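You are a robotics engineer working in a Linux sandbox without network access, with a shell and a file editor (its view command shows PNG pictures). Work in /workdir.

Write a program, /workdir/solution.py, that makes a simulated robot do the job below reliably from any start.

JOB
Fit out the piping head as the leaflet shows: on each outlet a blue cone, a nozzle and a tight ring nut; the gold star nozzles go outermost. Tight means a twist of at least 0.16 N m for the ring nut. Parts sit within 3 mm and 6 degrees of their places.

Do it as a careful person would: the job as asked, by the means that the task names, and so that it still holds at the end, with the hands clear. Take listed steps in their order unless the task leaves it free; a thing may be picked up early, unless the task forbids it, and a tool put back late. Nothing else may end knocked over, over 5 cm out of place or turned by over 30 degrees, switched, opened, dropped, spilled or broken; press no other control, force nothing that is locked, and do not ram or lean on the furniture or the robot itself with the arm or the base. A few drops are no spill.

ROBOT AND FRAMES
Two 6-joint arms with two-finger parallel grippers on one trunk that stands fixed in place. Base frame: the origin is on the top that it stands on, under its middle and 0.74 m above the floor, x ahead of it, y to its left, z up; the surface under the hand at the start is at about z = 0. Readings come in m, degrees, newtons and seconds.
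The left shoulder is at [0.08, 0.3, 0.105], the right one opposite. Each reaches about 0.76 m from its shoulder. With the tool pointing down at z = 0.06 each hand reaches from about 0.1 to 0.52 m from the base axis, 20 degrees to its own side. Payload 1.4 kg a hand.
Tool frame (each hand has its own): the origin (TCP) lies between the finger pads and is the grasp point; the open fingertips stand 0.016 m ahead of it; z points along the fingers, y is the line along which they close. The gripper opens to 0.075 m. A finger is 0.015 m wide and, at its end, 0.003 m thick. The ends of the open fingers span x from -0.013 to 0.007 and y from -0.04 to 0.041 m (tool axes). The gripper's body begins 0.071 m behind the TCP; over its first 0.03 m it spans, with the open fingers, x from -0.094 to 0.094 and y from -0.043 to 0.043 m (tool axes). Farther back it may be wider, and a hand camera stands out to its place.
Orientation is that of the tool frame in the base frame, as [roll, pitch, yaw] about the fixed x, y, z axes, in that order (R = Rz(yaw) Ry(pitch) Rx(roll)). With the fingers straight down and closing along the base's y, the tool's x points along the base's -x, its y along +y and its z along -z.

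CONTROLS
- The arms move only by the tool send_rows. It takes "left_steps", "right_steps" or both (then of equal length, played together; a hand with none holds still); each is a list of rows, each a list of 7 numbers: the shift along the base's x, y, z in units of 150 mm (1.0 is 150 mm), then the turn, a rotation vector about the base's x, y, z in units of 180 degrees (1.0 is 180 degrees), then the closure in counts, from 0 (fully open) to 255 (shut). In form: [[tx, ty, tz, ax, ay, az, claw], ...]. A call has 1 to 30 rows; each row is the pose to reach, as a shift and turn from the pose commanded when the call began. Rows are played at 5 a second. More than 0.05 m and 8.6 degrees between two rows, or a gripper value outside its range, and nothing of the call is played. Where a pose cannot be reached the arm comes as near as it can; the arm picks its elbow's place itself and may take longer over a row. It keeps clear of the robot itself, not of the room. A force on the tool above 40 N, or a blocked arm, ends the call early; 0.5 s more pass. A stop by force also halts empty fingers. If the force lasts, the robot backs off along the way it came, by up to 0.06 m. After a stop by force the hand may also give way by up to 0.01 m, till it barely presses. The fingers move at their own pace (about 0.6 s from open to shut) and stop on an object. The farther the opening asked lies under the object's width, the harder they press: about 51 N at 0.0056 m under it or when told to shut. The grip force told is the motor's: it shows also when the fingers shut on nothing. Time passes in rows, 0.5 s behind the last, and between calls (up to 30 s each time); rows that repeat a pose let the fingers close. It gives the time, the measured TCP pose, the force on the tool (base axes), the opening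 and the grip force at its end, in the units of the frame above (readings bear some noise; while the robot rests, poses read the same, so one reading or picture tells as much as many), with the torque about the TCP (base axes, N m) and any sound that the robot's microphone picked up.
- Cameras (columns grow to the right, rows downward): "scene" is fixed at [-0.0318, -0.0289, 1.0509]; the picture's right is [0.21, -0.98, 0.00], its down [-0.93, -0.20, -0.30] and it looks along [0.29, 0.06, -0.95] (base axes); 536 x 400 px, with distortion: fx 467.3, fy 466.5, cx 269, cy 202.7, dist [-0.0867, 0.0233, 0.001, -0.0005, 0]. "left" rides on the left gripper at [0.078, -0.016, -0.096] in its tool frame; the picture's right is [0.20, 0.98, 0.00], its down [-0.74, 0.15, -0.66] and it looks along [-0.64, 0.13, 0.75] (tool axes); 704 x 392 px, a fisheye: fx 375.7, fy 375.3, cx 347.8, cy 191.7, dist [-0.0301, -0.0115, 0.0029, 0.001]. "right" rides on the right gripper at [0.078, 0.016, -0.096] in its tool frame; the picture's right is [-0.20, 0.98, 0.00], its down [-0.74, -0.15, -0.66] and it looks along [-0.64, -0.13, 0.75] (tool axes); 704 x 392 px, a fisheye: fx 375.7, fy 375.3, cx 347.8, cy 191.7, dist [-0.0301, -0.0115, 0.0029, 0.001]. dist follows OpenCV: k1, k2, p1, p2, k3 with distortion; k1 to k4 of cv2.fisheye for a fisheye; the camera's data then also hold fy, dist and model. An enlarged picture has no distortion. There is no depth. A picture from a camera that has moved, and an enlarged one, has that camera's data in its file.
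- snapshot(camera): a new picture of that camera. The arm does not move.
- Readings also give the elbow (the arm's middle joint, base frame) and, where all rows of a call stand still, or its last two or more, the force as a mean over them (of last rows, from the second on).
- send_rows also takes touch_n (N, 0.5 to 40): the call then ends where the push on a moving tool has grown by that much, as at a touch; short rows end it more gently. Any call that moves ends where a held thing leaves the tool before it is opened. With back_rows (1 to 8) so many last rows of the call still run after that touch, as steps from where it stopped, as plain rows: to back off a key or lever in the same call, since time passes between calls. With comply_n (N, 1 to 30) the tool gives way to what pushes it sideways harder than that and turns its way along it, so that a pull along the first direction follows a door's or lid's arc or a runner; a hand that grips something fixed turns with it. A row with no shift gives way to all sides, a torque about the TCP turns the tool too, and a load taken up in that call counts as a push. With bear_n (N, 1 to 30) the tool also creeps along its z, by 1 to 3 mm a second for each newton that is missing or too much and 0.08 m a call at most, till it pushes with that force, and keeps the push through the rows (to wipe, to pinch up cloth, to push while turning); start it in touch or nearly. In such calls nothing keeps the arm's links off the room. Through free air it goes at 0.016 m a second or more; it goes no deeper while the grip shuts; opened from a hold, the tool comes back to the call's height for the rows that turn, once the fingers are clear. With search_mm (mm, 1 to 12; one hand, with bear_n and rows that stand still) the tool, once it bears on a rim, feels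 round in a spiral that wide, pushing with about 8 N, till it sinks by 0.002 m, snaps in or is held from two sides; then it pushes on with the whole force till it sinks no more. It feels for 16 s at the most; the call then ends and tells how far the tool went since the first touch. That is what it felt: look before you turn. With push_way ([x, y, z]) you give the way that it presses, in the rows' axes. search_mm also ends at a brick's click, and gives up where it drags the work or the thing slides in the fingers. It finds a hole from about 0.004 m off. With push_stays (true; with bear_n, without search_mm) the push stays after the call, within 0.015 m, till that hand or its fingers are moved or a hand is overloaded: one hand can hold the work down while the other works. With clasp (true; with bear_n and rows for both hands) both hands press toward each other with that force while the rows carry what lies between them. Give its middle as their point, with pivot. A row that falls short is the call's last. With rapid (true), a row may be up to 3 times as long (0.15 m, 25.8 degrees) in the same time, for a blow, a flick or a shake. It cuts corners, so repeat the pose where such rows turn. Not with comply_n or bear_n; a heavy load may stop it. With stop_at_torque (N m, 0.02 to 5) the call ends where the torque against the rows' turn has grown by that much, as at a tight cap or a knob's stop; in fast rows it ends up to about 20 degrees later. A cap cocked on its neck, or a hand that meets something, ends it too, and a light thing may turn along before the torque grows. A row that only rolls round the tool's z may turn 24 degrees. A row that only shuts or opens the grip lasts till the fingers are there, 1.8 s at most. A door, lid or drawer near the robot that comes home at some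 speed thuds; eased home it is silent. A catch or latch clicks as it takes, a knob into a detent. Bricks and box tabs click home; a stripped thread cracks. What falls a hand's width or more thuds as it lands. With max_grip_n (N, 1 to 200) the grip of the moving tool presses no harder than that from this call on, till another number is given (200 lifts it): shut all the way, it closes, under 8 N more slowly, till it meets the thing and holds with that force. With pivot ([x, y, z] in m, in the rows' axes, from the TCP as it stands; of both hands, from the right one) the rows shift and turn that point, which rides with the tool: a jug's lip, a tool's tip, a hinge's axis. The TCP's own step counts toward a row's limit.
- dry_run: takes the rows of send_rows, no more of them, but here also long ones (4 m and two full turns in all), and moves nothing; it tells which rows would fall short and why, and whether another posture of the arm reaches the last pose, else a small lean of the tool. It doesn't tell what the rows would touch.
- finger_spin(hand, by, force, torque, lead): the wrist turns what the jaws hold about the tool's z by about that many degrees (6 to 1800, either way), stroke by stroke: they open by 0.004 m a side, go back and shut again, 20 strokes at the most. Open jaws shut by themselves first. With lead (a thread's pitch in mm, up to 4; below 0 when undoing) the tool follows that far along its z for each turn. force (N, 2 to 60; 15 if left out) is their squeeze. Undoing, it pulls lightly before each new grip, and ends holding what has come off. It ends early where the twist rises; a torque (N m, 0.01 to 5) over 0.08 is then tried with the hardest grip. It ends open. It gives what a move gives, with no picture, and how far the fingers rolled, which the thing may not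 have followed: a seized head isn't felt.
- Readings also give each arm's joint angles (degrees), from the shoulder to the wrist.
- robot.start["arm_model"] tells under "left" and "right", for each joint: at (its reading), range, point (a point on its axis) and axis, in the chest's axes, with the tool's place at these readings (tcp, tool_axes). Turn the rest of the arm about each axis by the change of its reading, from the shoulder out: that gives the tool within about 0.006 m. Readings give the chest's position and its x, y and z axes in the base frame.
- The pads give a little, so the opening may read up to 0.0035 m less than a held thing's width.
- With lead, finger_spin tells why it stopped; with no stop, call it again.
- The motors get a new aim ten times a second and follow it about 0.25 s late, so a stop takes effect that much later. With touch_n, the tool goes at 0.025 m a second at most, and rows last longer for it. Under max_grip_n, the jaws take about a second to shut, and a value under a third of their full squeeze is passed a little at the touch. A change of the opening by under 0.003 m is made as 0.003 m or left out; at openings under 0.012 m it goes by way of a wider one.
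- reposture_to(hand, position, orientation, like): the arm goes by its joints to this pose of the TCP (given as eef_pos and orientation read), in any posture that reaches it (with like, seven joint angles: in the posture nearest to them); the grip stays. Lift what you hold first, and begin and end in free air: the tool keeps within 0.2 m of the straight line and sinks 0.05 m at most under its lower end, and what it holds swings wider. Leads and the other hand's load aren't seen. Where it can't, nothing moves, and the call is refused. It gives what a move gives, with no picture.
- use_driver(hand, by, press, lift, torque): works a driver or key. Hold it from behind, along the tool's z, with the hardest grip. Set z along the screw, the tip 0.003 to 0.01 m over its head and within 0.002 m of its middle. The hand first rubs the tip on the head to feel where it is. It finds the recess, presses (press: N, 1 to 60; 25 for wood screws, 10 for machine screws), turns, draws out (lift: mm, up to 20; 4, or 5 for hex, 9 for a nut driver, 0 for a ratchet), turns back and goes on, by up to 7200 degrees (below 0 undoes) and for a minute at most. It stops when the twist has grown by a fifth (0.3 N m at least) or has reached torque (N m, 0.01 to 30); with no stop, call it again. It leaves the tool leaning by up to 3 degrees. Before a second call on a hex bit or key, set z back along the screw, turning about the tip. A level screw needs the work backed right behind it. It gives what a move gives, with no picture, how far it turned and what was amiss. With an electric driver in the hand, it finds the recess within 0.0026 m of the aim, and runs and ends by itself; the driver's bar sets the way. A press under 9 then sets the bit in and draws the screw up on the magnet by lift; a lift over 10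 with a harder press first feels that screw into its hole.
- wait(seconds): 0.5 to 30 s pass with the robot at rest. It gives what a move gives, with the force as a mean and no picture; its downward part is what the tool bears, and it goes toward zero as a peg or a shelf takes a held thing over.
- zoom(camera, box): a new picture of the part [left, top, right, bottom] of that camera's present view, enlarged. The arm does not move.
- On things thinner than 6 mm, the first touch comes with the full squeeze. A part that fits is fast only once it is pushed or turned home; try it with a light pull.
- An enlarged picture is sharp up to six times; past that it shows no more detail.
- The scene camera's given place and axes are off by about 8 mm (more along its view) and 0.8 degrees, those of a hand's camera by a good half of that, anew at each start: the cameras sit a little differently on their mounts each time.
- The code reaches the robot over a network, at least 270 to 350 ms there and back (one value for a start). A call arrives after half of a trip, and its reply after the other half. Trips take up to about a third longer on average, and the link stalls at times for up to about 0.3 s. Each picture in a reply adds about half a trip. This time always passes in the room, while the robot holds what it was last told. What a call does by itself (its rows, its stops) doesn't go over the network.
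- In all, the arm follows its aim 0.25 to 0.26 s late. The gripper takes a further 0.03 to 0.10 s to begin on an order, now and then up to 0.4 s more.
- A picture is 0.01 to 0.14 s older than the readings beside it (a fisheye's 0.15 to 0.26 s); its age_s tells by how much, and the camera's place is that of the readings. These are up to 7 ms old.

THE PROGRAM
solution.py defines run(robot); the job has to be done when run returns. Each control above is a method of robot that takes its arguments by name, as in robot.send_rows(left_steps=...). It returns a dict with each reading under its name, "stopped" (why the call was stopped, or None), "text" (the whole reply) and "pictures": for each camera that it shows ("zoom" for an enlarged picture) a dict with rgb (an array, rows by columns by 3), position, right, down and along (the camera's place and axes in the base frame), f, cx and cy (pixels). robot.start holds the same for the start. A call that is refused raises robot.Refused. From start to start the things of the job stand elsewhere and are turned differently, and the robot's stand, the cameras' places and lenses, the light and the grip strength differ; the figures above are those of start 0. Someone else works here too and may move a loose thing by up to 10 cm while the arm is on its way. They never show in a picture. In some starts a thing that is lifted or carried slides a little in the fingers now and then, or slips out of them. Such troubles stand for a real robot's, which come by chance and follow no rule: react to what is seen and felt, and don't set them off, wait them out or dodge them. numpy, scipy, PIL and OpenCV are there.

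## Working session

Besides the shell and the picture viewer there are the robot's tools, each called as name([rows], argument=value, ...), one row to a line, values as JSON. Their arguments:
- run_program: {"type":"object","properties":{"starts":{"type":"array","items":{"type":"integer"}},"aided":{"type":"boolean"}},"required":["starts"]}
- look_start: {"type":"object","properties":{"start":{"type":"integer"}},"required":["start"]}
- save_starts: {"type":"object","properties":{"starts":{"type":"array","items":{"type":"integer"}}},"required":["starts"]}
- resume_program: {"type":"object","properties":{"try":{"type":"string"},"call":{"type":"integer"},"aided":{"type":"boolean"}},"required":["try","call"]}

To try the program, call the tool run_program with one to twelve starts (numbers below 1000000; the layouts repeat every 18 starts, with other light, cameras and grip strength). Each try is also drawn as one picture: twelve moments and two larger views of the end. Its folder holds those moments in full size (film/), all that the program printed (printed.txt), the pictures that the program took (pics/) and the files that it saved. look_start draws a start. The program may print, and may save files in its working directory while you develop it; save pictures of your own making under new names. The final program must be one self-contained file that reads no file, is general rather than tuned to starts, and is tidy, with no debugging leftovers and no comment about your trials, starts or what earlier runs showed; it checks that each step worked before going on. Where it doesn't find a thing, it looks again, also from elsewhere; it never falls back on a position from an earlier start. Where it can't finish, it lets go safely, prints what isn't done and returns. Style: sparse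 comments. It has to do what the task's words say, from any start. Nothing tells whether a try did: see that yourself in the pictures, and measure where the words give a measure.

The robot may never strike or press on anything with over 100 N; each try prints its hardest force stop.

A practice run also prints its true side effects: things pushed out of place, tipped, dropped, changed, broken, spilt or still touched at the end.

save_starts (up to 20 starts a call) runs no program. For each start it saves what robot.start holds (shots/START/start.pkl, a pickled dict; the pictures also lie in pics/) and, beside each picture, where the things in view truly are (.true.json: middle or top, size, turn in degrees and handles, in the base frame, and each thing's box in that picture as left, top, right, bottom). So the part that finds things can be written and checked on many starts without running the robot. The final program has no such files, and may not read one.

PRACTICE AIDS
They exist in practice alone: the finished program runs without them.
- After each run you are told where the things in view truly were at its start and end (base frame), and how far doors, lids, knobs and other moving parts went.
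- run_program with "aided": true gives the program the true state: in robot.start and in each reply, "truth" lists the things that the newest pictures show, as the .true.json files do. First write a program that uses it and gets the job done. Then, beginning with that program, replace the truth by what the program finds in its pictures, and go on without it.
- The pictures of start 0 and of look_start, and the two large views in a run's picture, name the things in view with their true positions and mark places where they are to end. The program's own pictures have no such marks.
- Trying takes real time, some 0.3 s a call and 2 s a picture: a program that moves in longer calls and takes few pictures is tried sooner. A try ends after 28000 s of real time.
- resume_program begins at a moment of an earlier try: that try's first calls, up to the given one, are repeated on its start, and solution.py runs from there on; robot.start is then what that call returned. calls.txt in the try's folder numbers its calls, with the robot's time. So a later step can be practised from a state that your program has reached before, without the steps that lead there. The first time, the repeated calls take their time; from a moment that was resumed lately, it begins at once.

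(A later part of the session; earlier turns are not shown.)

View /workdir/runs/002_start1/pics/000_scene.png

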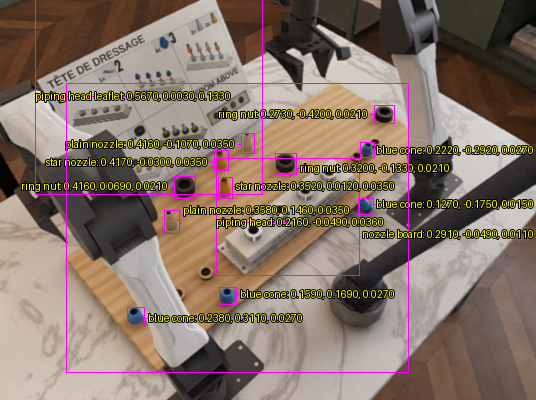

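```bash
cd /workdir; mkdir -p dev v; cat > dev/mont.py <<'E'
import pickle,numpy as np,cv2,json
ims=[]
for s in range(18):
    d=pickle.load(open(f'shots/{s}/start.pkl','rb'))
    p=d['pictures']['scene']
    im=p['rgb'][:,:,::-1].copy()
    cv2.putText(im,str(s),(5,25),0,1,(0,255,255),2)
    ims.append(im)
    print(s,p['position'],p['along'],p['f'],im.shape, d['pictures']['left']['f'], d['left_eef_pos'],d['right_eef_pos'])
    seen={}
    for c in ('scene','left','right'):
        for t in json.load(open(f'shots/{s}/pics/000_{c}.true.json'))['things']:
            seen[(t['name'],tuple(t['centre']))]=t
    for k in sorted(seen): 
        t=seen[k]; print('    ',t['name'],t['centre'],t['size'],t['yaw'],t['tilt'],t['foot_top_z'])
for k in range(3):
    g=ims[k*6:k*6+6]
    cv2.imwrite(f'v/m{k}.png',np.vstack([np.hstack(g[:3]),np.hstack(g[3:])]))
E
python3 dev/mont.py
```

```text
0 [-0.0318 -0.0289  1.0509] [ 0.2923  0.063  -0.9542] 467.3 (400, 536, 3) 375.7 [0.3994, 0.2927, 0.1149] [0.4009, -0.2937, 0.1224]
     blue cone [0.161, -0.053, 0.015] [0.03, 0.03, 0.029] -108.0 0 [0.0, 0.029]
     blue cone [0.164, 0.235, 0.015] [0.03, 0.03, 0.029] 96.0 0 [0.0, 0.029]
     blue cone [0.169, 0.074, 0.015] [0.03, 0.03, 0.029] -112.0 0 [0.0, 0.029]
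     blue cone [0.26, -0.296, 0.027] [0.03, 0.03, 0.029] 7.0 0 [0.012, 0.041]
     nozzle board [0.335, 0.03, 0.011] [0.78, 0.3, 0.022] -90.0 0 [0.0, 0.023]
     piping head [0.26, 0.03, 0.036] [0.33, 0.084, 0.048] -90.0 0 [0.012, 0.06]
     piping head leaflet [0.616, 0.003, 0.133] [0.42, 0.193, 0.265] -90.0 0 [0.0, 0.265]
     plain nozzle [0.405, -0.038, 0.035] [0.03, 0.03, 0.045] 112.0 0 [0.012, 0.057]
     plain nozzle [0.409, 0.062, 0.035] [0.03, 0.03, 0.045] -160.0 0 [0.012, 0.057]
     ring nut [0.321, -0.328, 0.021] [0.044, 0.044, 0.018] -169.0 0 [0.012, 0.03]
     ring nut [0.407, 0.34, 0.021] [0.044, 0.044, 0.018] 89.0 0 [0.012, 0.03]
     ring nut [0.442, -0.099, 0.021] [0.044, 0.044, 0.018] 108.0 0 [0.012, 0.03]
     ring nut [0.472, 0.183, 0.021] [0.044, 0.044, 0.018] -147.0 0 [0.012, 0.03]
     star nozzle [0.472, -0.021, 0.035] [0.03, 0.03, 0.045] 142.0 0 [0.012, 0.057]
     star nozzle [0.477, 0.069, 0.035] [0.03, 0.03, 0.045] -116.0 0 [0.012, 0.057]
1 [-0.1839  0.4034  0.8283] [ 0.4519 -0.4319 -0.7805] 494.5 (400, 536, 3) 375.7 [0.3987, 0.292, 0.1158] [0.3999, -0.292, 0.1221]
     blue cone [0.127, -0.175, 0.015] [0.03, 0.03, 0.029] -16.0 55 [-0.008, 0.037]
     blue cone [0.159, 0.169, 0.027] [0.03, 0.03, 0.029] -127.0 0 [0.012, 0.041]
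     blue cone [0.222, -0.292, 0.027] [0.03, 0.03, 0.029] 56.0 0 [0.012, 0.041]
     blue cone [0.238, 0.311, 0.027] [0.03, 0.03, 0.029] -151.0 0 [0.012, 0.041]
     nozzle board [0.291, -0.049, 0.011] [0.78, 0.3, 0.022] -90.0 0 [0.0, 0.023]
     piping head [0.216, -0.049, 0.036] [0.33, 0.084, 0.048] -90.0 0 [0.012, 0.06]
     piping head leaflet [0.567, 0.003, 0.133] [0.42, 0.193, 0.265] -88.0 0 [0.0, 0.265]
     plain nozzle [0.358, 0.146, 0.035] [0.03, 0.03, 0.045] -4.0 0 [0.012, 0.057]
     plain nozzle [0.416, -0.107, 0.035] [0.03, 0.03, 0.045] 54.0 0 [0.012, 0.057]
     ring nut [0.273, -0.42, 0.021] [0.044, 0.044, 0.018] 175.0 0 [0.012, 0.03]
     ring nut [0.32, -0.133, 0.021] [0.044, 0.044, 0.018] -161.0 0 [0.012, 0.03]
     ring nut [0.396, 0.211, 0.021] [0.044, 0.044, 0.018] 35.0 0 [0.012, 0.03]
     ring nut [0.416, 0.069, 0.021] [0.044, 0.044, 0.018] 15.0 0 [0.012, 0.03]
     star nozzle [0.352, 0.012, 0.035] [0.03, 0.03, 0.045] 24.0 0 [0.012, 0.057]
     star nozzle [0.417, -0.03, 0.035] [0.03, 0.03, 0.045] 50.0 0 [0.012, 0.057]
2 [-0.2019  0.4261  0.8935] [ 0.4677 -0.3885 -0.7939] 494.5 (400, 536, 3) 375.7 [0.4002, 0.2912, 0.1172] [0.4005, -0.2933, 0.1245]
     blue cone [0.19, 0.318, 0.027] [0.03, 0.03, 0.029] -21.0 0 [0.012, 0.041]
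     blue cone [0.198, -0.269, 0.027] [0.03, 0.03, 0.029] 148.0 0 [0.012, 0.041]
     blue cone [0.217, 0.057, 0.027] [0.03, 0.03, 0.029] 170.0 0 [0.012, 0.041]
     blue cone [0.24, -0.029, 0.027] [0.03, 0.03, 0.029] -8.0 0 [0.012, 0.041]
     nozzle board [0.286, -0.029, 0.011] [0.78, 0.3, 0.022] -91.0 0 [0.0, 0.023]
     piping head [0.144, 0.057, 0.036] [0.33, 0.084, 0.048] 89.0 0 [0.012, 0.06]
     piping head leaflet [0.563, -0.026, 0.133] [0.42, 0.193, 0.265] -88.0 0 [0.0, 0.265]
     plain nozzle [0.321, -0.122, 0.035] [0.03, 0.03, 0.045] 25.0 0 [0.012, 0.057]
     plain nozzle [0.373, -0.06, 0.035] [0.03, 0.03, 0.045] 37.0 0 [0.012, 0.057]
     ring nut [0.302, 0.351, 0.021] [0.044, 0.044, 0.018] -147.0 0 [0.012, 0.03]
     ring nut [0.361, 0.023, 0.021] [0.044, 0.044, 0.018] -15.0 0 [0.012, 0.03]
     ring nut [0.37, 0.172, 0.021] [0.044, 0.044, 0.018] -178.0 0 [0.012, 0.03]
     ring nut [0.405, -0.347, 0.021] [0.044, 0.044, 0.018] 48.0 0 [0.012, 0.03]
     star nozzle [0.389, 0.112, 0.035] [0.03, 0.03, 0.045] -119.0 0 [0.012, 0.057]
     star nozzle [0.411, -0.118, 0.035] [0.03, 0.03, 0.045] 167.0 0 [0.012, 0.057]
3 [-0.0969 -0.5169  0.8367] [ 0.3399  0.5472 -0.7649] 483.0 (400, 536, 3) 375.7 [0.3994, 0.2917, 0.1147] [0.4002, -0.2936, 0.1224]
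     blue cone [0.103, -0.127, 0.015] [0.03, 0.03, 0.029] 54.0 0 [0.0, 0.029]
     blue cone [0.13, 0.16, 0.027] [0.03, 0.03, 0.029] -175.0 0 [0.012, 0.041]
     blue cone [0.186, 0.421, 0.027] [0.03, 0.03, 0.029] -169.0 0 [0.012, 0.041]
     blue cone [0.215, -0.281, 0.027] [0.03, 0.03, 0.029] 95.0 0 [0.012, 0.041]
     nozzle board [0.276, 0.055, 0.011] [0.78, 0.3, 0.022] -91.0 0 [0.0, 0.023]
     piping head [0.201, 0.056, 0.036] [0.33, 0.084, 0.048] -91.0 0 [0.012, 0.06]
     piping head leaflet [0.565, 0.03, 0.133] [0.42, 0.193, 0.265] -90.0 0 [0.0, 0.265]
     plain nozzle [0.323, 0.047, 0.035] [0.03, 0.03, 0.045] 45.0 0 [0.012, 0.057]
     plain nozzle [0.377, -0.108, 0.035] [0.03, 0.03, 0.045] -176.0 0 [0.012, 0.057]
     ring nut [0.33, -0.292, 0.021] [0.044, 0.044, 0.018] -64.0 0 [0.012, 0.03]
     ring nut [0.339, 0.244, 0.021] [0.044, 0.044, 0.018] 76.0 0 [0.012, 0.03]
     ring nut [0.349, 0.413, 0.021] [0.044, 0.044, 0.018] 101.0 0 [0.012, 0.03]
     ring nut [0.418, -0.039, 0.021] [0.044, 0.044, 0.018] 84.0 0 [0.012, 0.03]
     star nozzle [0.404, 0.227, 0.035] [0.03, 0.03, 0.045] -45.0 0 [0.012, 0.057]
     star nozzle [0.419, 0.145, 0.035] [0.03, 0.03, 0.045] -32.0 0 [0.012, 0.057]
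4 [-0.3581  0.8397  1.0126] [ 0.4592 -0.5243 -0.7171] 494.5 (400, 536, 3) 375.7 [0.3996, 0.292, 0.1176] [0.3987, -0.2922, 0.1241]
     blue cone [0.102, 0.419, 0.013] [0.03, 0.03, 0.029] 33.0 110 [-0.008, 0.035]
     blue cone [0.115, 0.358, 0.013] [0.03, 0.03, 0.029] -150.0 110 [-0.008, 0.035]
     blue cone [0.153, 0.025, 0.027] [0.03, 0.03, 0.029] 15.0 0 [0.012, 0.041]
     blue cone [0.251, -0.206, 0.027] [0.03, 0.03, 0.029] -108.0 0 [0.012, 0.041]
     nozzle board [0.301, 0.101, 0.011] [0.78, 0.3, 0.022] -90.0 0 [0.0, 0.023]
     piping head [0.226, 0.101, 0.036] [0.33, 0.084, 0.048] -90.0 0 [0.012, 0.06]
     piping head leaflet [0.565, 0.08, 0.133] [0.42, 0.193, 0.265] -90.0 0 [0.0, 0.265]
     plain nozzle [0.393, -0.084, 0.035] [0.03, 0.03, 0.045] -28.0 0 [0.012, 0.057]
     plain nozzle [0.398, 0.287, 0.035] [0.03, 0.03, 0.045] -9.0 0 [0.012, 0.057]
     ring nut [0.315, 0.013, 0.021] [0.044, 0.044, 0.018] -3.0 0 [0.012, 0.03]
     ring nut [0.343, -0.3, 0.017] [0.044, 0.044, 0.018] -33.0 24 [-0.004, 0.038]
     ring nut [0.349, 0.178, 0.021] [0.044, 0.044, 0.018] 39.0 0 [0.012, 0.03]
     ring nut [0.369, 0.384, 0.021] [0.044, 0.044, 0.018] -80.0 0 [0.012, 0.03]
     star nozzle [0.367, 0.048, 0.035] [0.03, 0.03, 0.045] -178.0 0 [0.012, 0.057]
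     star nozzle [0.425, 0.235, 0.035] [0.03, 0.03, 0.045] 124.0 0 [0.012, 0.057]
5 [-0.046   0.422   0.9069] [ 0.2738 -0.4867 -0.8296] 457.2 (400, 536, 3) 375.7 [0.3993, 0.2925, 0.1164] [0.4, -0.2924, 0.123]
     blue cone [0.189, 0.115, 0.027] [0.03, 0.03, 0.029] 60.0 0 [0.012, 0.041]
     blue cone [0.194, 0.203, 0.027] [0.03, 0.03, 0.029] 95.0 0 [0.012, 0.041]
     blue cone [0.253, -0.351, 0.027] [0.03, 0.03, 0.029] 149.0 2 [0.012, 0.042]
     blue cone [0.308, -0.302, 0.027] [0.03, 0.03, 0.029] 64.0 0 [0.012, 0.041]
     nozzle board [0.335, -0.118, 0.011] [0.78, 0.3, 0.022] -90.0 0 [0.0, 0.023]
     piping head [0.219, -0.095, 0.036] [0.33, 0.084, 0.048] 113.0 0 [0.012, 0.06]
     piping head leaflet [0.611, -0.109, 0.133] [0.42, 0.193, 0.265] -90.0 0 [0.0, 0.265]
     plain nozzle [0.37, -0.103, 0.035] [0.03, 0.03, 0.045] 165.0 0 [0.012, 0.057]
     plain nozzle [0.455, -0.133, 0.035] [0.03, 0.03, 0.045] -71.0 0 [0.012, 0.057]
     ring nut [0.381, 0.094, 0.021] [0.044, 0.044, 0.018] 5.0 0 [0.012, 0.03]
     ring nut [0.412, -0.464, 0.021] [0.044, 0.044, 0.018] 39.0 0 [0.012, 0.03]
     ring nut [0.416, 0.263, 0.021] [0.044, 0.044, 0.018] -68.0 0 [0.012, 0.03]
     ring nut [0.45, -0.204, 0.021] [0.044, 0.044, 0.018] -27.0 0 [0.012, 0.03]
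     star nozzle [0.419, -0.038, 0.035] [0.03, 0.03, 0.045] 175.0 0 [0.012, 0.057]
     star nozzle [0.45, 0.076, 0.035] [0.03, 0.03, 0.045] 76.0 0 [0.012, 0.057]
6 [ 0.0831 -0.0143  1.0558] [ 0.1507  0.0711 -0.986 ] 408.1 (400, 536, 3) 375.7 [0.3968, 0.2916, 0.1165] [0.4007, -0.2933, 0.1222]
     blue cone [0.14, 0.21, 0.013] [0.03, 0.03, 0.029] -116.0 110 [-0.011, 0.038]
     blue cone [0.269, 0.296, 0.027] [0.03, 0.03, 0.029] -16.0 2 [0.012, 0.042]
     blue cone [0.286, -0.149, 0.027] [0.03, 0.03, 0.029] -177.0 0 [0.012, 0.041]
     blue cone [0.299, -0.091, 0.027] [0.03, 0.03, 0.029] 146.0 0 [0.012, 0.041]
     nozzle board [0.335, -0.007, 0.011] [0.78, 0.3, 0.022] -91.0 0 [0.0, 0.023]
     piping head [0.172, 0.011, 0.034] [0.33, 0.084, 0.048] 103.0 8 [0.0, 0.069]
     piping head leaflet [0.615, 0.03, 0.133] [0.42, 0.193, 0.265] -90.0 0 [0.0, 0.265]
     plain nozzle [0.479, 0.009, 0.035] [0.03, 0.03, 0.045] 40.0 0 [0.012, 0.057]
     plain nozzle [0.482, 0.066, 0.035] [0.03, 0.03, 0.045] 149.0 0 [0.012, 0.057]
     ring nut [0.334, 0.354, 0.021] [0.044, 0.044, 0.018] -148.0 0 [0.012, 0.03]
     ring nut [0.39, 0.09, 0.021] [0.044, 0.044, 0.018] 105.0 0 [0.012, 0.03]
     ring nut [0.417, -0.306, 0.021] [0.044, 0.044, 0.018] 11.0 0 [0.012, 0.03]
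     ring nut [0.417, -0.09, 0.021] [0.044, 0.044, 0.018] 147.0 0 [0.012, 0.03]
     star nozzle [0.325, 0.155, 0.035] [0.03, 0.03, 0.045] -107.0 0 [0.012, 0.057]
     star nozzle [0.333, 0.031, 0.035] [0.03, 0.03, 0.045] -173.0 0 [0.012, 0.057]
7 [-0.2417 -0.8556  1.5092] [ 0.2746  0.5166 -0.811 ] 494.5 (400, 536, 3) 375.7 [0.3985, 0.2923, 0.1198] [0.3964, -0.2933, 0.1262]
     blue cone [0.189, 0.223, 0.027] [0.03, 0.03, 0.029] -55.0 0 [0.012, 0.041]
     blue cone [0.221, 0.291, 0.027] [0.03, 0.03, 0.029] 42.0 0 [0.012, 0.041]
     blue cone [0.267, -0.244, 0.027] [0.03, 0.03, 0.029] -90.0 0 [0.013, 0.042]
     blue cone [0.298, -0.317, 0.027] [0.03, 0.03, 0.029] 134.0 0 [0.012, 0.041]
     nozzle board [0.334, -0.029, 0.011] [0.78, 0.3, 0.022] -90.0 0 [0.0, 0.023]
     piping head [0.172, -0.04, 0.035] [0.33, 0.084, 0.048] -113.0 6 [0.0, 0.07]
     piping head leaflet [0.613, -0.015, 0.133] [0.42, 0.193, 0.265] -90.0 0 [0.0, 0.265]
     plain nozzle [0.378, -0.212, 0.035] [0.03, 0.03, 0.045] -11.0 0 [0.012, 0.057]
     plain nozzle [0.466, 0.17, 0.035] [0.03, 0.03, 0.045] 47.0 0 [0.012, 0.057]
     ring nut [0.352, 0.018, 0.021] [0.044, 0.044, 0.018] 0.0 0 [0.012, 0.03]
     ring nut [0.396, 0.347, 0.021] [0.044, 0.044, 0.018] 69.0 0 [0.012, 0.03]
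     ring nut [0.444, -0.313, 0.021] [0.044, 0.044, 0.018] -129.0 0 [0.012, 0.03]
     ring nut [0.469, 0.084, 0.021] [0.044, 0.044, 0.018] -12.0 0 [0.012, 0.03]
     star nozzle [0.33, 0.164, 0.035] [0.03, 0.03, 0.045] 12.0 0 [0.012, 0.057]
     star nozzle [0.343, -0.155, 0.035] [0.03, 0.03, 0.045] -144.0 0 [0.012, 0.057]
8 [-0.0545 -0.1074  1.0107] [ 0.2735  0.1465 -0.9506] 405.8 (400, 536, 3) 375.7 [0.4002, 0.2926, 0.1193] [0.3978, -0.2914, 0.1254]
     blue cone [0.13, -0.125, 0.014] [0.03, 0.03, 0.029] 151.0 111 [-0.009, 0.036]
     blue cone [0.171, -0.123, 0.015] [0.03, 0.03, 0.029] 138.0 6 [-0.001, 0.032]
     blue cone [0.272, -0.227, 0.027] [0.03, 0.03, 0.029] -88.0 0 [0.013, 0.042]
     blue cone [0.287, 0.288, 0.027] [0.03, 0.03, 0.029] -164.0 0 [0.012, 0.041]
     nozzle board [0.329, -0.01, 0.011] [0.78, 0.3, 0.022] -88.0 0 [0.0, 0.023]
     piping head [0.254, -0.013, 0.036] [0.33, 0.084, 0.048] -88.0 0 [0.012, 0.06]
     piping head leaflet [0.61, -0.009, 0.133] [0.42, 0.193, 0.265] -89.0 0 [0.0, 0.265]
     plain nozzle [0.394, -0.187, 0.035] [0.03, 0.03, 0.045] -16.0 0 [0.012, 0.057]
     plain nozzle [0.466, 0.074, 0.035] [0.03, 0.03, 0.045] 165.0 0 [0.012, 0.057]
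     ring nut [0.322, 0.205, 0.021] [0.044, 0.044, 0.018] 173.0 0 [0.012, 0.03]
     ring nut [0.367, 0.369, 0.021] [0.044, 0.044, 0.018] 118.0 0 [0.012, 0.03]
     ring nut [0.37, -0.056, 0.021] [0.044, 0.044, 0.018] -50.0 0 [0.012, 0.03]
     ring nut [0.402, -0.287, 0.021] [0.044, 0.044, 0.018] -13.0 0 [0.012, 0.03]
     star nozzle [0.357, 0.055, 0.035] [0.03, 0.03, 0.045] 14.0 0 [0.012, 0.057]
     star nozzle [0.478, -0.034, 0.035] [0.03, 0.03, 0.045] 177.0 0 [0.012, 0.057]
9 [-0.4139  1.0096  1.2756] [ 0.4106 -0.608  -0.6795] 494.5 (400, 536, 3) 375.7 [0.3983, 0.2921, 0.1154] [0.3985, -0.2919, 0.1224]
     blue cone [0.163, -0.198, 0.015] [0.03, 0.03, 0.029] -79.0 0 [0.0, 0.029]
     blue cone [0.186, 0.024, 0.027] [0.03, 0.03, 0.029] -91.0 0 [0.012, 0.041]
     blue cone [0.254, 0.325, 0.027] [0.03, 0.03, 0.029] 121.0 0 [0.012, 0.041]
     blue cone [0.255, -0.332, 0.027] [0.03, 0.03, 0.029] -95.0 0 [0.012, 0.041]
     nozzle board [0.335, -0.02, 0.011] [0.78, 0.3, 0.022] -90.0 0 [0.0, 0.023]
     piping head [0.26, -0.02, 0.036] [0.33, 0.084, 0.048] -90.0 0 [0.012, 0.06]
     piping head leaflet [0.615, -0.02, 0.133] [0.42, 0.193, 0.265] -90.0 0 [0.0, 0.265]
     plain nozzle [0.381, -0.122, 0.035] [0.03, 0.03, 0.045] 122.0 0 [0.012, 0.057]
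     plain nozzle [0.464, -0.231, 0.035] [0.03, 0.03, 0.045] -150.0 0 [0.012, 0.057]
     ring nut [0.435, -0.314, 0.021] [0.044, 0.044, 0.018] 71.0 0 [0.012, 0.03]
     ring nut [0.449, -0.013, 0.021] [0.044, 0.044, 0.018] -16.0 0 [0.012, 0.03]
     ring nut [0.459, 0.252, 0.021] [0.044, 0.044, 0.018] -81.0 0 [0.012, 0.03]
     ring nut [0.474, -0.12, 0.021] [0.044, 0.044, 0.018] -143.0 0 [0.012, 0.03]
     star nozzle [0.428, 0.19, 0.035] [0.03, 0.03, 0.045] 32.0 0 [0.012, 0.057]
     star nozzle [0.454, 0.111, 0.035] [0.03, 0.03, 0.045] 155.0 0 [0.012, 0.057]
10 [-0.4631 -0.9516  1.2905] [ 0.3887  0.6048 -0.6951] 494.5 (400, 536, 3) 375.7 [0.3961, 0.2918, 0.1081] [0.3993, -0.2923, 0.1221]
     blue cone [0.176, 0.387, 0.027] [0.03, 0.03, 0.029] 162.0 0 [0.012, 0.041]
     blue cone [0.221, 0.27, 0.027] [0.03, 0.03, 0.029] -45.0 0 [0.012, 0.041]
     blue cone [0.258, -0.261, 0.027] [0.03, 0.03, 0.029] -69.0 0 [0.012, 0.041]
     blue cone [0.293, 0.018, 0.027] [0.03, 0.03, 0.029] -158.0 0 [0.012, 0.041]
     nozzle board [0.326, 0.071, 0.011] [0.78, 0.3, 0.022] -88.0 0 [0.0, 0.023]
     piping head [0.184, 0.049, 0.036] [0.33, 0.084, 0.048] 82.0 0 [0.012, 0.06]
     piping head leaflet [0.614, 0.065, 0.133] [0.42, 0.193, 0.265] -92.0 0 [0.0, 0.265]
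     plain nozzle [0.321, 0.114, 0.035] [0.03, 0.03, 0.045] 91.0 0 [0.012, 0.057]
     plain nozzle [0.385, -0.14, 0.035] [0.03, 0.03, 0.045] 102.0 0 [0.012, 0.057]
     ring nut [0.313, -0.099, 0.021] [0.044, 0.044, 0.018] -107.0 0 [0.012, 0.03]
     ring nut [0.313, 0.389, 0.021] [0.044, 0.044, 0.018] -22.0 0 [0.012, 0.03]
     ring nut [0.323, 0.267, 0.021] [0.044, 0.044, 0.018] -134.0 0 [0.012, 0.03]
     ring nut [0.422, -0.235, 0.021] [0.044, 0.044, 0.018] -21.0 0 [0.012, 0.03]
     star nozzle [0.37, 0.097, 0.035] [0.03, 0.03, 0.045] 104.0 0 [0.012, 0.057]
     star nozzle [0.462, 0.272, 0.035] [0.03, 0.03, 0.045] 104.0 0 [0.012, 0.057]
11 [-0.451   0.8806  1.3691] [ 0.4268 -0.4984 -0.7546] 494.5 (400, 536, 3) 375.7 [0.3997, 0.2927, 0.1158] [0.3993, -0.2927, 0.1226]
     blue cone [0.154, 0.314, 0.013] [0.03, 0.03, 0.029] 29.0 110 [-0.008, 0.035]
     blue cone [0.166, 0.184, 0.015] [0.03, 0.03, 0.029] -13.0 0 [0.0, 0.029]
     blue cone [0.187, -0.053, 0.027] [0.03, 0.03, 0.029] 166.0 0 [0.012, 0.041]
     blue cone [0.271, -0.347, 0.027] [0.03, 0.03, 0.029] -68.0 0 [0.012, 0.041]
     nozzle board [0.335, -0.02, 0.011] [0.78, 0.3, 0.022] -90.0 0 [0.0, 0.023]
     piping head [0.26, -0.02, 0.036] [0.33, 0.084, 0.048] -90.0 0 [0.012, 0.06]
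     piping head leaflet [0.615, -0.02, 0.133] [0.42, 0.193, 0.265] -90.0 0 [0.0, 0.265]
     plain nozzle [0.337, -0.086, 0.035] [0.03, 0.03, 0.045] 13.0 0 [0.012, 0.057]
     plain nozzle [0.389, -0.026, 0.035] [0.03, 0.03, 0.045] 36.0 0 [0.012, 0.057]
     ring nut [0.311, 0.329, 0.021] [0.044, 0.044, 0.018] -163.0 0 [0.012, 0.03]
     ring nut [0.349, -0.379, 0.021] [0.044, 0.044, 0.018] -49.0 0 [0.012, 0.03]
     ring nut [0.47, -0.068, 0.021] [0.044, 0.044, 0.018] 88.0 0 [0.012, 0.03]
     ring nut [0.472, -0.229, 0.021] [0.044, 0.044, 0.018] 150.0 0 [0.012, 0.03]
     star nozzle [0.451, 0.076, 0.035] [0.03, 0.03, 0.045] 90.0 0 [0.012, 0.057]
     star nozzle [0.468, 0.148, 0.035] [0.03, 0.03, 0.045] -107.0 0 [0.012, 0.057]
12 [-0.3269  0.565   1.132 ] [ 0.4668 -0.4372 -0.7687] 494.5 (400, 536, 3) 375.7 [0.3996, 0.2928, 0.1179] [0.3993, -0.2931, 0.1222]
     blue cone [0.156, -0.012, 0.015] [0.03, 0.03, 0.029] -164.0 0 [0.0, 0.029]
     blue cone [0.238, 0.296, 0.027] [0.03, 0.03, 0.029] 60.0 0 [0.012, 0.041]
     blue cone [0.264, -0.322, 0.027] [0.03, 0.03, 0.029] -66.0 1 [0.012, 0.042]
     blue cone [0.278, -0.256, 0.027] [0.03, 0.03, 0.029] 158.0 1 [0.012, 0.042]
     nozzle board [0.324, -0.015, 0.011] [0.78, 0.3, 0.022] -87.0 0 [0.0, 0.023]
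     piping head [0.249, -0.019, 0.036] [0.33, 0.084, 0.048] -87.0 0 [0.012, 0.06]
     piping head leaflet [0.622, -0.077, 0.133] [0.42, 0.193, 0.265] -90.0 0 [0.0, 0.265]
     plain nozzle [0.377, 0.045, 0.035] [0.03, 0.03, 0.045] -151.0 0 [0.012, 0.057]
     plain nozzle [0.429, -0.082, 0.035] [0.03, 0.03, 0.045] -139.0 0 [0.012, 0.057]
     ring nut [0.357, 0.315, 0.021] [0.044, 0.044, 0.018] 79.0 0 [0.012, 0.03]
     ring nut [0.373, 0.136, 0.021] [0.044, 0.044, 0.018] -176.0 0 [0.012, 0.03]
     ring nut [0.38, -0.39, 0.021] [0.044, 0.044, 0.018] -39.0 0 [0.012, 0.03]
     ring nut [0.458, -0.142, 0.021] [0.044, 0.044, 0.018] -4.0 0 [0.012, 0.03]
     star nozzle [0.384, -0.008, 0.035] [0.03, 0.03, 0.045] -32.0 0 [0.012, 0.057]
     star nozzle [0.441, 0.105, 0.035] [0.03, 0.03, 0.045] -44.0 0 [0.012, 0.057]
13 [-0.3661  0.9446  1.5746] [ 0.3602 -0.4316 -0.827 ] 494.5 (400, 536, 3) 375.7 [0.2154, 0.6198, 0.1124] [0.3994, -0.2925, 0.1228]
     blue cone [0.173, -0.104, 0.015] [0.03, 0.03, 0.029] 98.0 5 [-0.001, 0.031]
     blue cone [0.228, 0.404, 0.027] [0.03, 0.03, 0.029] -117.0 0 [0.012, 0.041]
     blue cone [0.254, -0.279, 0.027] [0.03, 0.03, 0.029] -152.0 0 [0.012, 0.041]
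     blue cone [0.287, 0.419, 0.027] [0.03, 0.03, 0.029] 91.0 0 [0.012, 0.041]
     nozzle board [0.338, 0.073, 0.011] [0.78, 0.3, 0.022] -90.0 0 [0.0, 0.023]
     piping head [0.263, 0.073, 0.036] [0.33, 0.084, 0.048] -90.0 0 [0.012, 0.06]
     piping head leaflet [0.624, 0.026, 0.133] [0.42, 0.193, 0.265] -90.0 0 [0.0, 0.265]
     plain nozzle [0.383, -0.089, 0.035] [0.03, 0.03, 0.045] -63.0 0 [0.012, 0.057]
     plain nozzle [0.43, 0.274, 0.035] [0.03, 0.03, 0.045] -5.0 0 [0.012, 0.057]
     ring nut [0.345, 0.283, 0.021] [0.044, 0.044, 0.018] -127.0 0 [0.012, 0.03]
     ring nut [0.349, 0.117, 0.021] [0.044, 0.044, 0.018] 168.0 0 [0.012, 0.03]
     ring nut [0.364, -0.306, 0.021] [0.044, 0.044, 0.018] -28.0 0 [0.012, 0.03]
     ring nut [0.462, 0.373, 0.021] [0.044, 0.044, 0.018] 131.0 0 [0.012, 0.03]
     star nozzle [0.478, -0.06, 0.035] [0.03, 0.03, 0.045] -106.0 0 [0.012, 0.057]
     star nozzle [0.48, 0.285, 0.035] [0.03, 0.03, 0.045] 68.0 0 [0.012, 0.057]
14 [-0.3569  0.546   1.1244] [ 0.4767 -0.4201 -0.7722] 494.5 (400, 536, 3) 375.7 [0.3987, 0.2928, 0.1154] [0.3999, -0.2931, 0.1222]
     blue cone [0.087, 0.072, 0.013] [0.03, 0.03, 0.029] -103.0 110 [-0.008, 0.035]
     blue cone [0.111, -0.152, 0.015] [0.03, 0.03, 0.029] 166.0 0 [0.0, 0.029]
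     blue cone [0.2, -0.309, 0.027] [0.03, 0.03, 0.029] 37.0 2 [0.012, 0.042]
     nozzle board [0.285, -0.02, 0.011] [0.78, 0.3, 0.022] -90.0 0 [0.0, 0.023]
     piping head [0.21, -0.02, 0.036] [0.33, 0.084, 0.048] -90.0 0 [0.012, 0.06]
     piping head leaflet [0.56, -0.053, 0.133] [0.42, 0.193, 0.265] -90.0 0 [0.0, 0.265]
     plain nozzle [0.38, 0.094, 0.035] [0.03, 0.03, 0.045] 122.0 0 [0.012, 0.057]
     plain nozzle [0.402, -0.014, 0.035] [0.03, 0.03, 0.045] -41.0 0 [0.012, 0.057]
     ring nut [0.28, 0.286, 0.021] [0.044, 0.044, 0.018] -139.0 0 [0.012, 0.03]
     ring nut [0.3, -0.402, 0.021] [0.044, 0.044, 0.018] -159.0 0 [0.012, 0.03]
     ring nut [0.369, -0.24, 0.021] [0.044, 0.044, 0.018] -111.0 0 [0.012, 0.03]
     ring nut [0.415, 0.172, 0.021] [0.044, 0.044, 0.018] -154.0 0 [0.012, 0.03]
     star nozzle [0.299, -0.203, 0.035] [0.03, 0.03, 0.045] -35.0 0 [0.012, 0.057]
     star nozzle [0.345, -0.142, 0.035] [0.03, 0.03, 0.045] 172.0 0 [0.012, 0.057]
15 [-0.1629  0.5     0.7697] [ 0.4821 -0.5583 -0.6751] 494.5 (400, 536, 3) 375.7 [0.3994, 0.2919, 0.1206] [0.3991, -0.2924, 0.1265]
     blue cone [0.138, -0.106, 0.013] [0.03, 0.03, 0.029] -154.0 110 [-0.008, 0.035]
     blue cone [0.144, 0.034, 0.013] [0.03, 0.03, 0.029] -142.0 110 [-0.008, 0.035]
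     blue cone [0.262, -0.263, 0.027] [0.03, 0.03, 0.029] -123.0 0 [0.012, 0.041]
     nozzle board [0.335, -0.02, 0.011] [0.78, 0.3, 0.022] -90.0 0 [0.0, 0.023]
     piping head [0.26, -0.02, 0.036] [0.33, 0.084, 0.048] -90.0 0 [0.012, 0.06]
     piping head leaflet [0.62, -0.04, 0.133] [0.42, 0.193, 0.265] -91.0 0 [0.0, 0.265]
     plain nozzle [0.414, -0.174, 0.035] [0.03, 0.03, 0.045] 74.0 0 [0.012, 0.057]
     plain nozzle [0.475, -0.073, 0.035] [0.03, 0.03, 0.045] 8.0 0 [0.012, 0.057]
     ring nut [0.351, -0.174, 0.021] [0.044, 0.044, 0.018] 147.0 0 [0.012, 0.03]
     ring nut [0.371, 0.317, 0.021] [0.044, 0.044, 0.018] -177.0 0 [0.012, 0.03]
     ring nut [0.406, -0.327, 0.021] [0.044, 0.044, 0.018] -86.0 0 [0.012, 0.03]
     ring nut [0.454, 0.015, 0.021] [0.044, 0.044, 0.018] 17.0 0 [0.012, 0.03]
     star nozzle [0.387, 0.073, 0.035] [0.03, 0.03, 0.045] -55.0 0 [0.012, 0.057]
     star nozzle [0.481, -0.135, 0.035] [0.03, 0.03, 0.045] -54.0 0 [0.012, 0.057]
16 [-0.0842  0.4553  0.8891] [ 0.3349 -0.4663 -0.8188] 484.3 (400, 536, 3) 375.7 [0.3987, 0.2929, 0.1165] [0.4013, -0.2922, 0.1239]
     blue cone [0.203, 0.179, 0.027] [0.03, 0.03, 0.029] 35.0 0 [0.012, 0.041]
     blue cone [0.25, 0.327, 0.027] [0.03, 0.03, 0.029] 99.0 0 [0.012, 0.041]
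     blue cone [0.27, -0.262, 0.027] [0.03, 0.03, 0.029] -88.0 0 [0.013, 0.042]
     blue cone [0.283, -0.405, 0.027] [0.03, 0.03, 0.029] 71.0 0 [0.012, 0.041]
     nozzle board [0.326, -0.044, 0.011] [0.78, 0.3, 0.022] -88.0 0 [0.0, 0.023]
     piping head [0.208, -0.079, 0.036] [0.33, 0.084, 0.048] 51.0 0 [0.012, 0.06]
     piping head leaflet [0.605, -0.011, 0.133] [0.42, 0.193, 0.265] -90.0 0 [0.0, 0.265]
     plain nozzle [0.41, -0.167, 0.035] [0.03, 0.03, 0.045] 85.0 0 [0.012, 0.057]
     plain nozzle [0.461, 0.051, 0.035] [0.03, 0.03, 0.045] -119.0 0 [0.012, 0.057]
     ring nut [0.36, -0.392, 0.021] [0.044, 0.044, 0.018] 40.0 0 [0.012, 0.03]
     ring nut [0.397, -0.236, 0.021] [0.044, 0.044, 0.018] -167.0 0 [0.012, 0.03]
     ring nut [0.406, 0.128, 0.021] [0.044, 0.044, 0.018] -163.0 0 [0.012, 0.03]
     ring nut [0.423, 0.306, 0.021] [0.044, 0.044, 0.018] 100.0 0 [0.012, 0.03]
     star nozzle [0.385, -0.039, 0.035] [0.03, 0.03, 0.045] 5.0 0 [0.012, 0.057]
     star nozzle [0.437, -0.028, 0.035] [0.03, 0.03, 0.045] -177.0 0 [0.012, 0.057]
17 [-0.089   0.0162  1.0025] [ 0.3489  0.0155 -0.937 ] 430.1 (400, 536, 3) 375.7 [0.3986, 0.2924, 0.1161] [0.3996, -0.2932, 0.1231]
     blue cone [0.21, 0.168, 0.027] [0.03, 0.03, 0.029] -150.0 0 [0.012, 0.041]
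     blue cone [0.223, 0.279, 0.027] [0.03, 0.03, 0.029] -33.0 0 [0.012, 0.041]
     blue cone [0.274, -0.134, 0.027] [0.03, 0.03, 0.029] -111.0 0 [0.012, 0.041]
     blue cone [0.304, -0.271, 0.027] [0.03, 0.03, 0.029] 114.0 0 [0.012, 0.041]
     nozzle board [0.343, -0.066, 0.011] [0.78, 0.3, 0.022] -90.0 0 [0.0, 0.023]
     piping head [0.184, -0.202, 0.035] [0.33, 0.084, 0.048] -91.0 15 [0.0, 0.069]
     piping head leaflet [0.616, -0.002, 0.133] [0.42, 0.193, 0.265] -90.0 0 [0.0, 0.265]
     plain nozzle [0.462, 0.082, 0.035] [0.03, 0.03, 0.045] 93.0 0 [0.012, 0.057]
     plain nozzle [0.475, -0.24, 0.035] [0.03, 0.03, 0.045] 92.0 0 [0.012, 0.057]
     ring nut [0.33, 0.027, 0.021] [0.044, 0.044, 0.018] 15.0 0 [0.012, 0.03]
     ring nut [0.343, 0.295, 0.021] [0.044, 0.044, 0.018] 111.0 0 [0.012, 0.03]
     ring nut [0.411, -0.359, 0.021] [0.044, 0.044, 0.018] -55.0 0 [0.012, 0.03]
     ring nut [0.465, -0.13, 0.021] [0.044, 0.044, 0.018] -99.0 0 [0.012, 0.03]
     star nozzle [0.336, -0.071, 0.035] [0.03, 0.03, 0.045] -176.0 0 [0.012, 0.057]
     star nozzle [0.388, 0.113, 0.035] [0.03, 0.03, 0.045] 93.0 0 [0.012, 0.057]
```

View /workdir/v/m0.png

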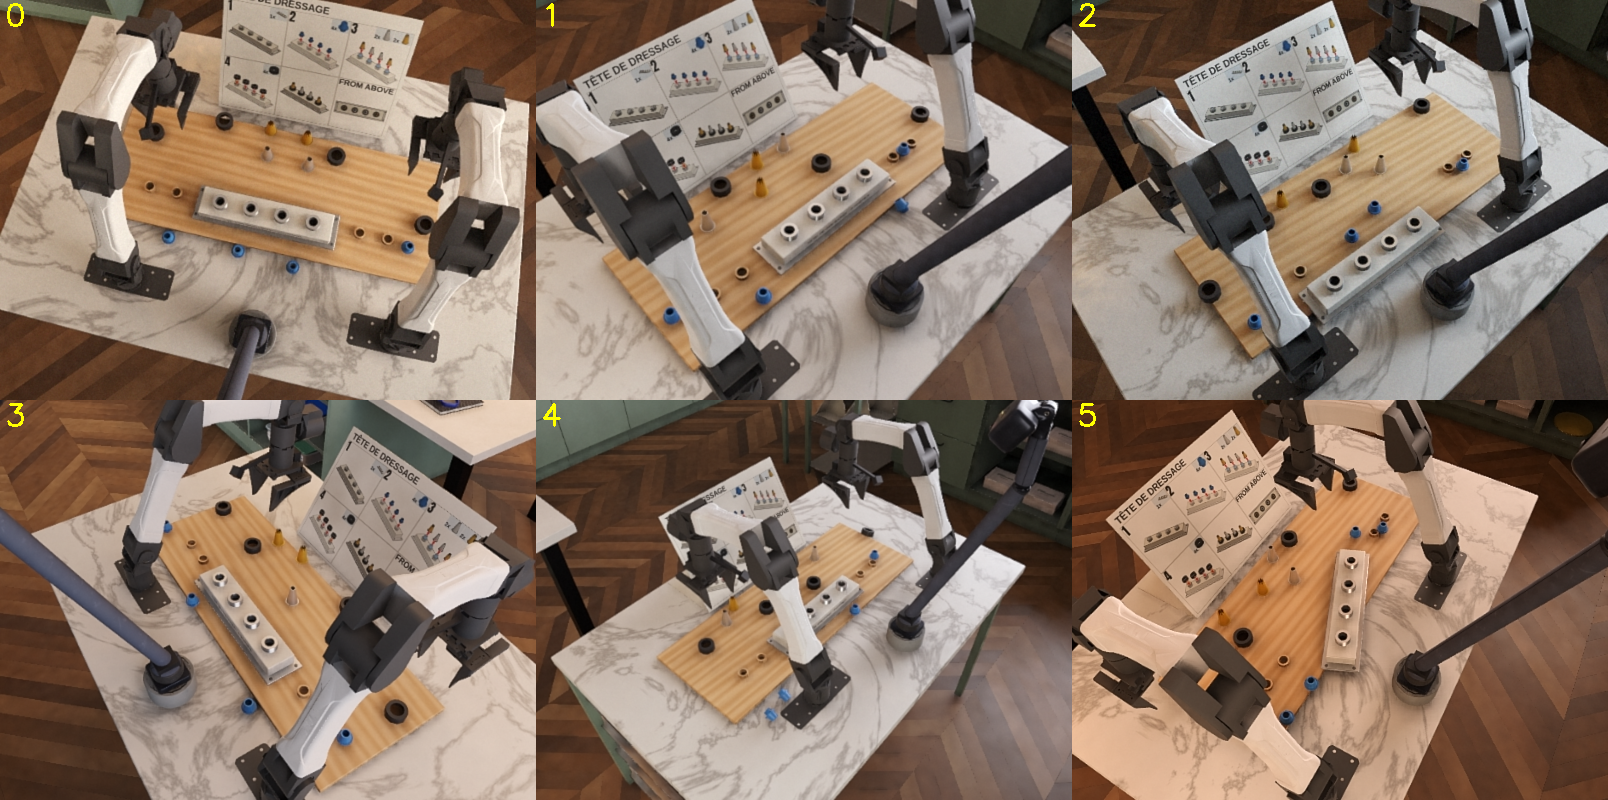

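View /workdir/v/m1.png

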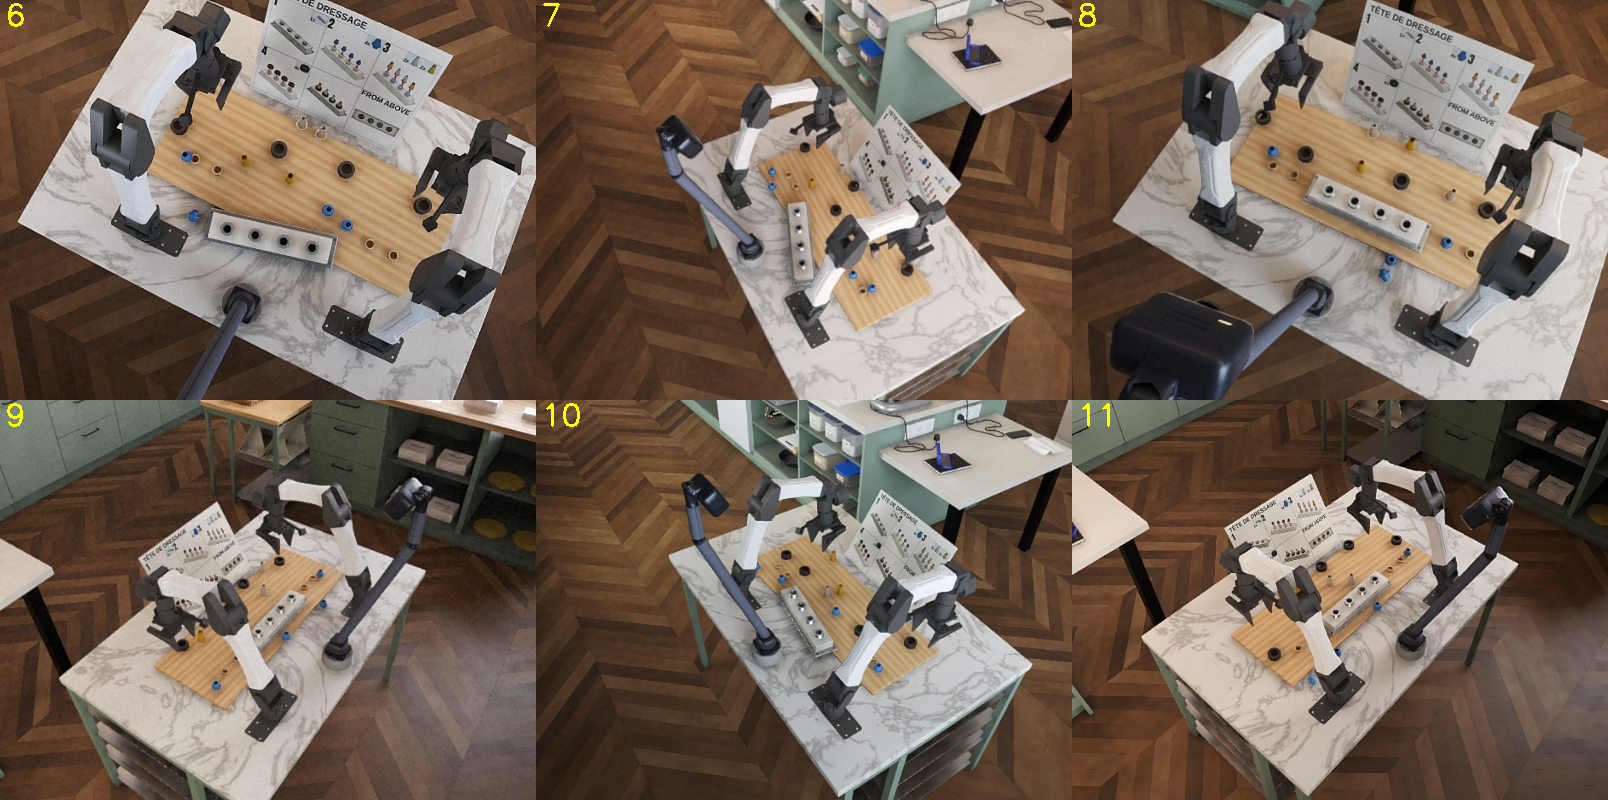

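View /workdir/v/m2.png

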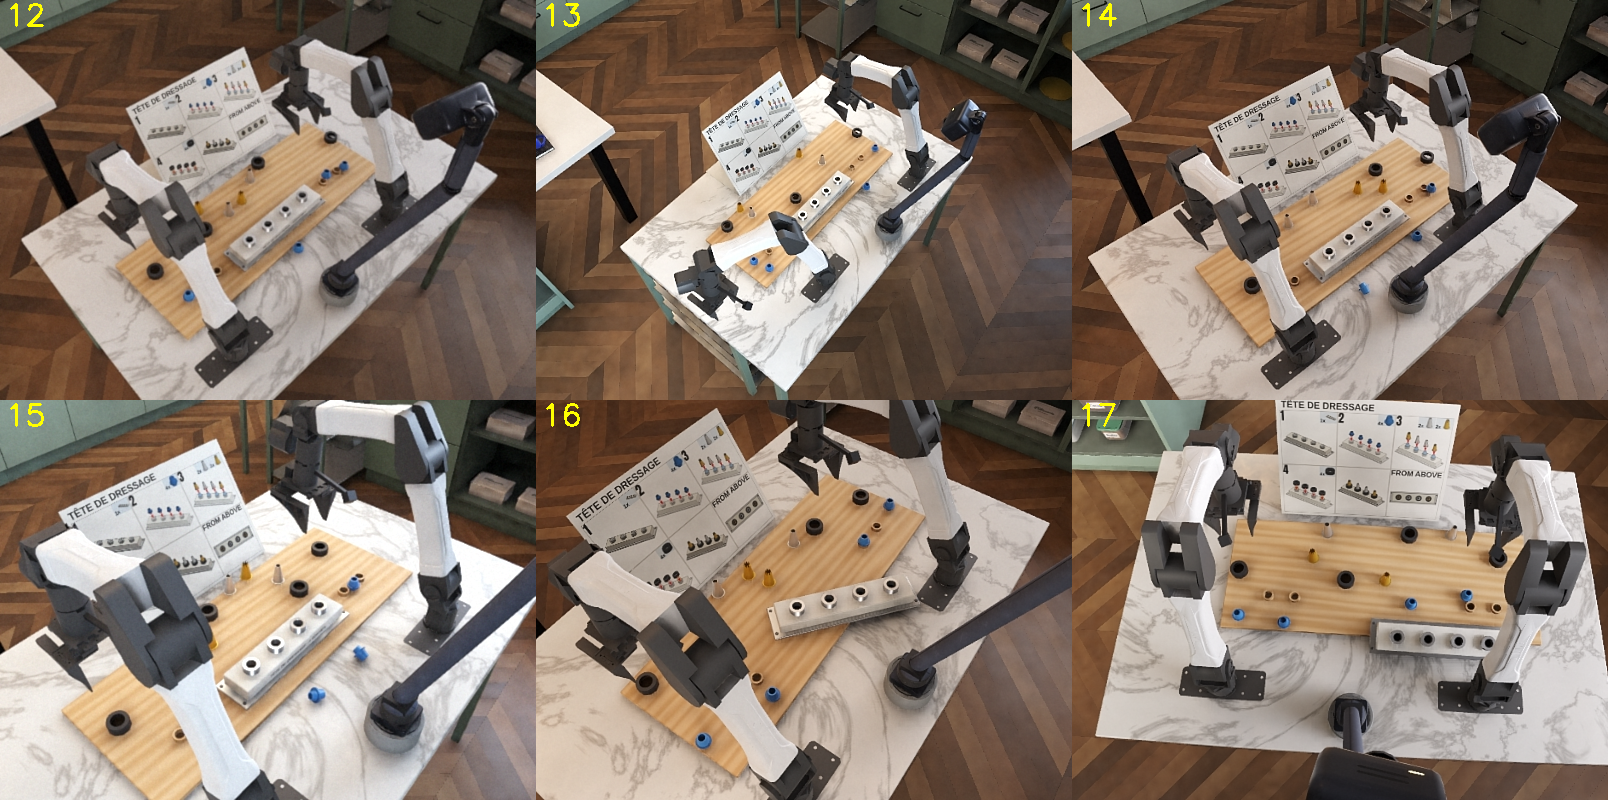

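```bash
cd /workdir; cat > solution.py <<'E'
import numpy as np, time
def run(robot):
    print(robot.start.get('truth'))
    print([a for a in dir(robot) if not a.startswith('_')])
    for box in ([215,0,425,140],[275,15,365,80],[335,20,425,85],[215,60,305,125],[320,70,410,135],[185,170,345,270],[200,185,290,252],[250,110,350,185]):
        r=robot.zoom(camera='scene',box=box)
        print(r['text']); p=r['pictures']['zoom']; print({a:(b if a!='rgb' else b.shape) for a,b in p.items()})
    r=robot.zoom(camera='left',box=[370,55,500,160])
    print(r['text']); p=r['pictures']['zoom']; print({a:(b if a!='rgb' else b.shape) for a,b in p.items()})
    r=robot.zoom(camera='left',box=[0,30,220,200])
    r=robot.send_rows(left_steps=[[0,0,0.2,0,0,0,0],[0,0,0.4,0,0,0,0]])
    print(r['text']); print(r.keys(), r['pictures'].keys())
    print(r.get('truth'))
    r=robot.dry_run(left_steps=[[0,-3,0.2,0,0,0,0],[0,-6,0.4,0,0,0,0]])
    print(r)
    r=robot.snapshot(camera='left')
    print(r['text'],r.keys())
    r=robot.wait(seconds=0.5)
    print(r['text'],r.keys())
E
```

```text
(no output)
```

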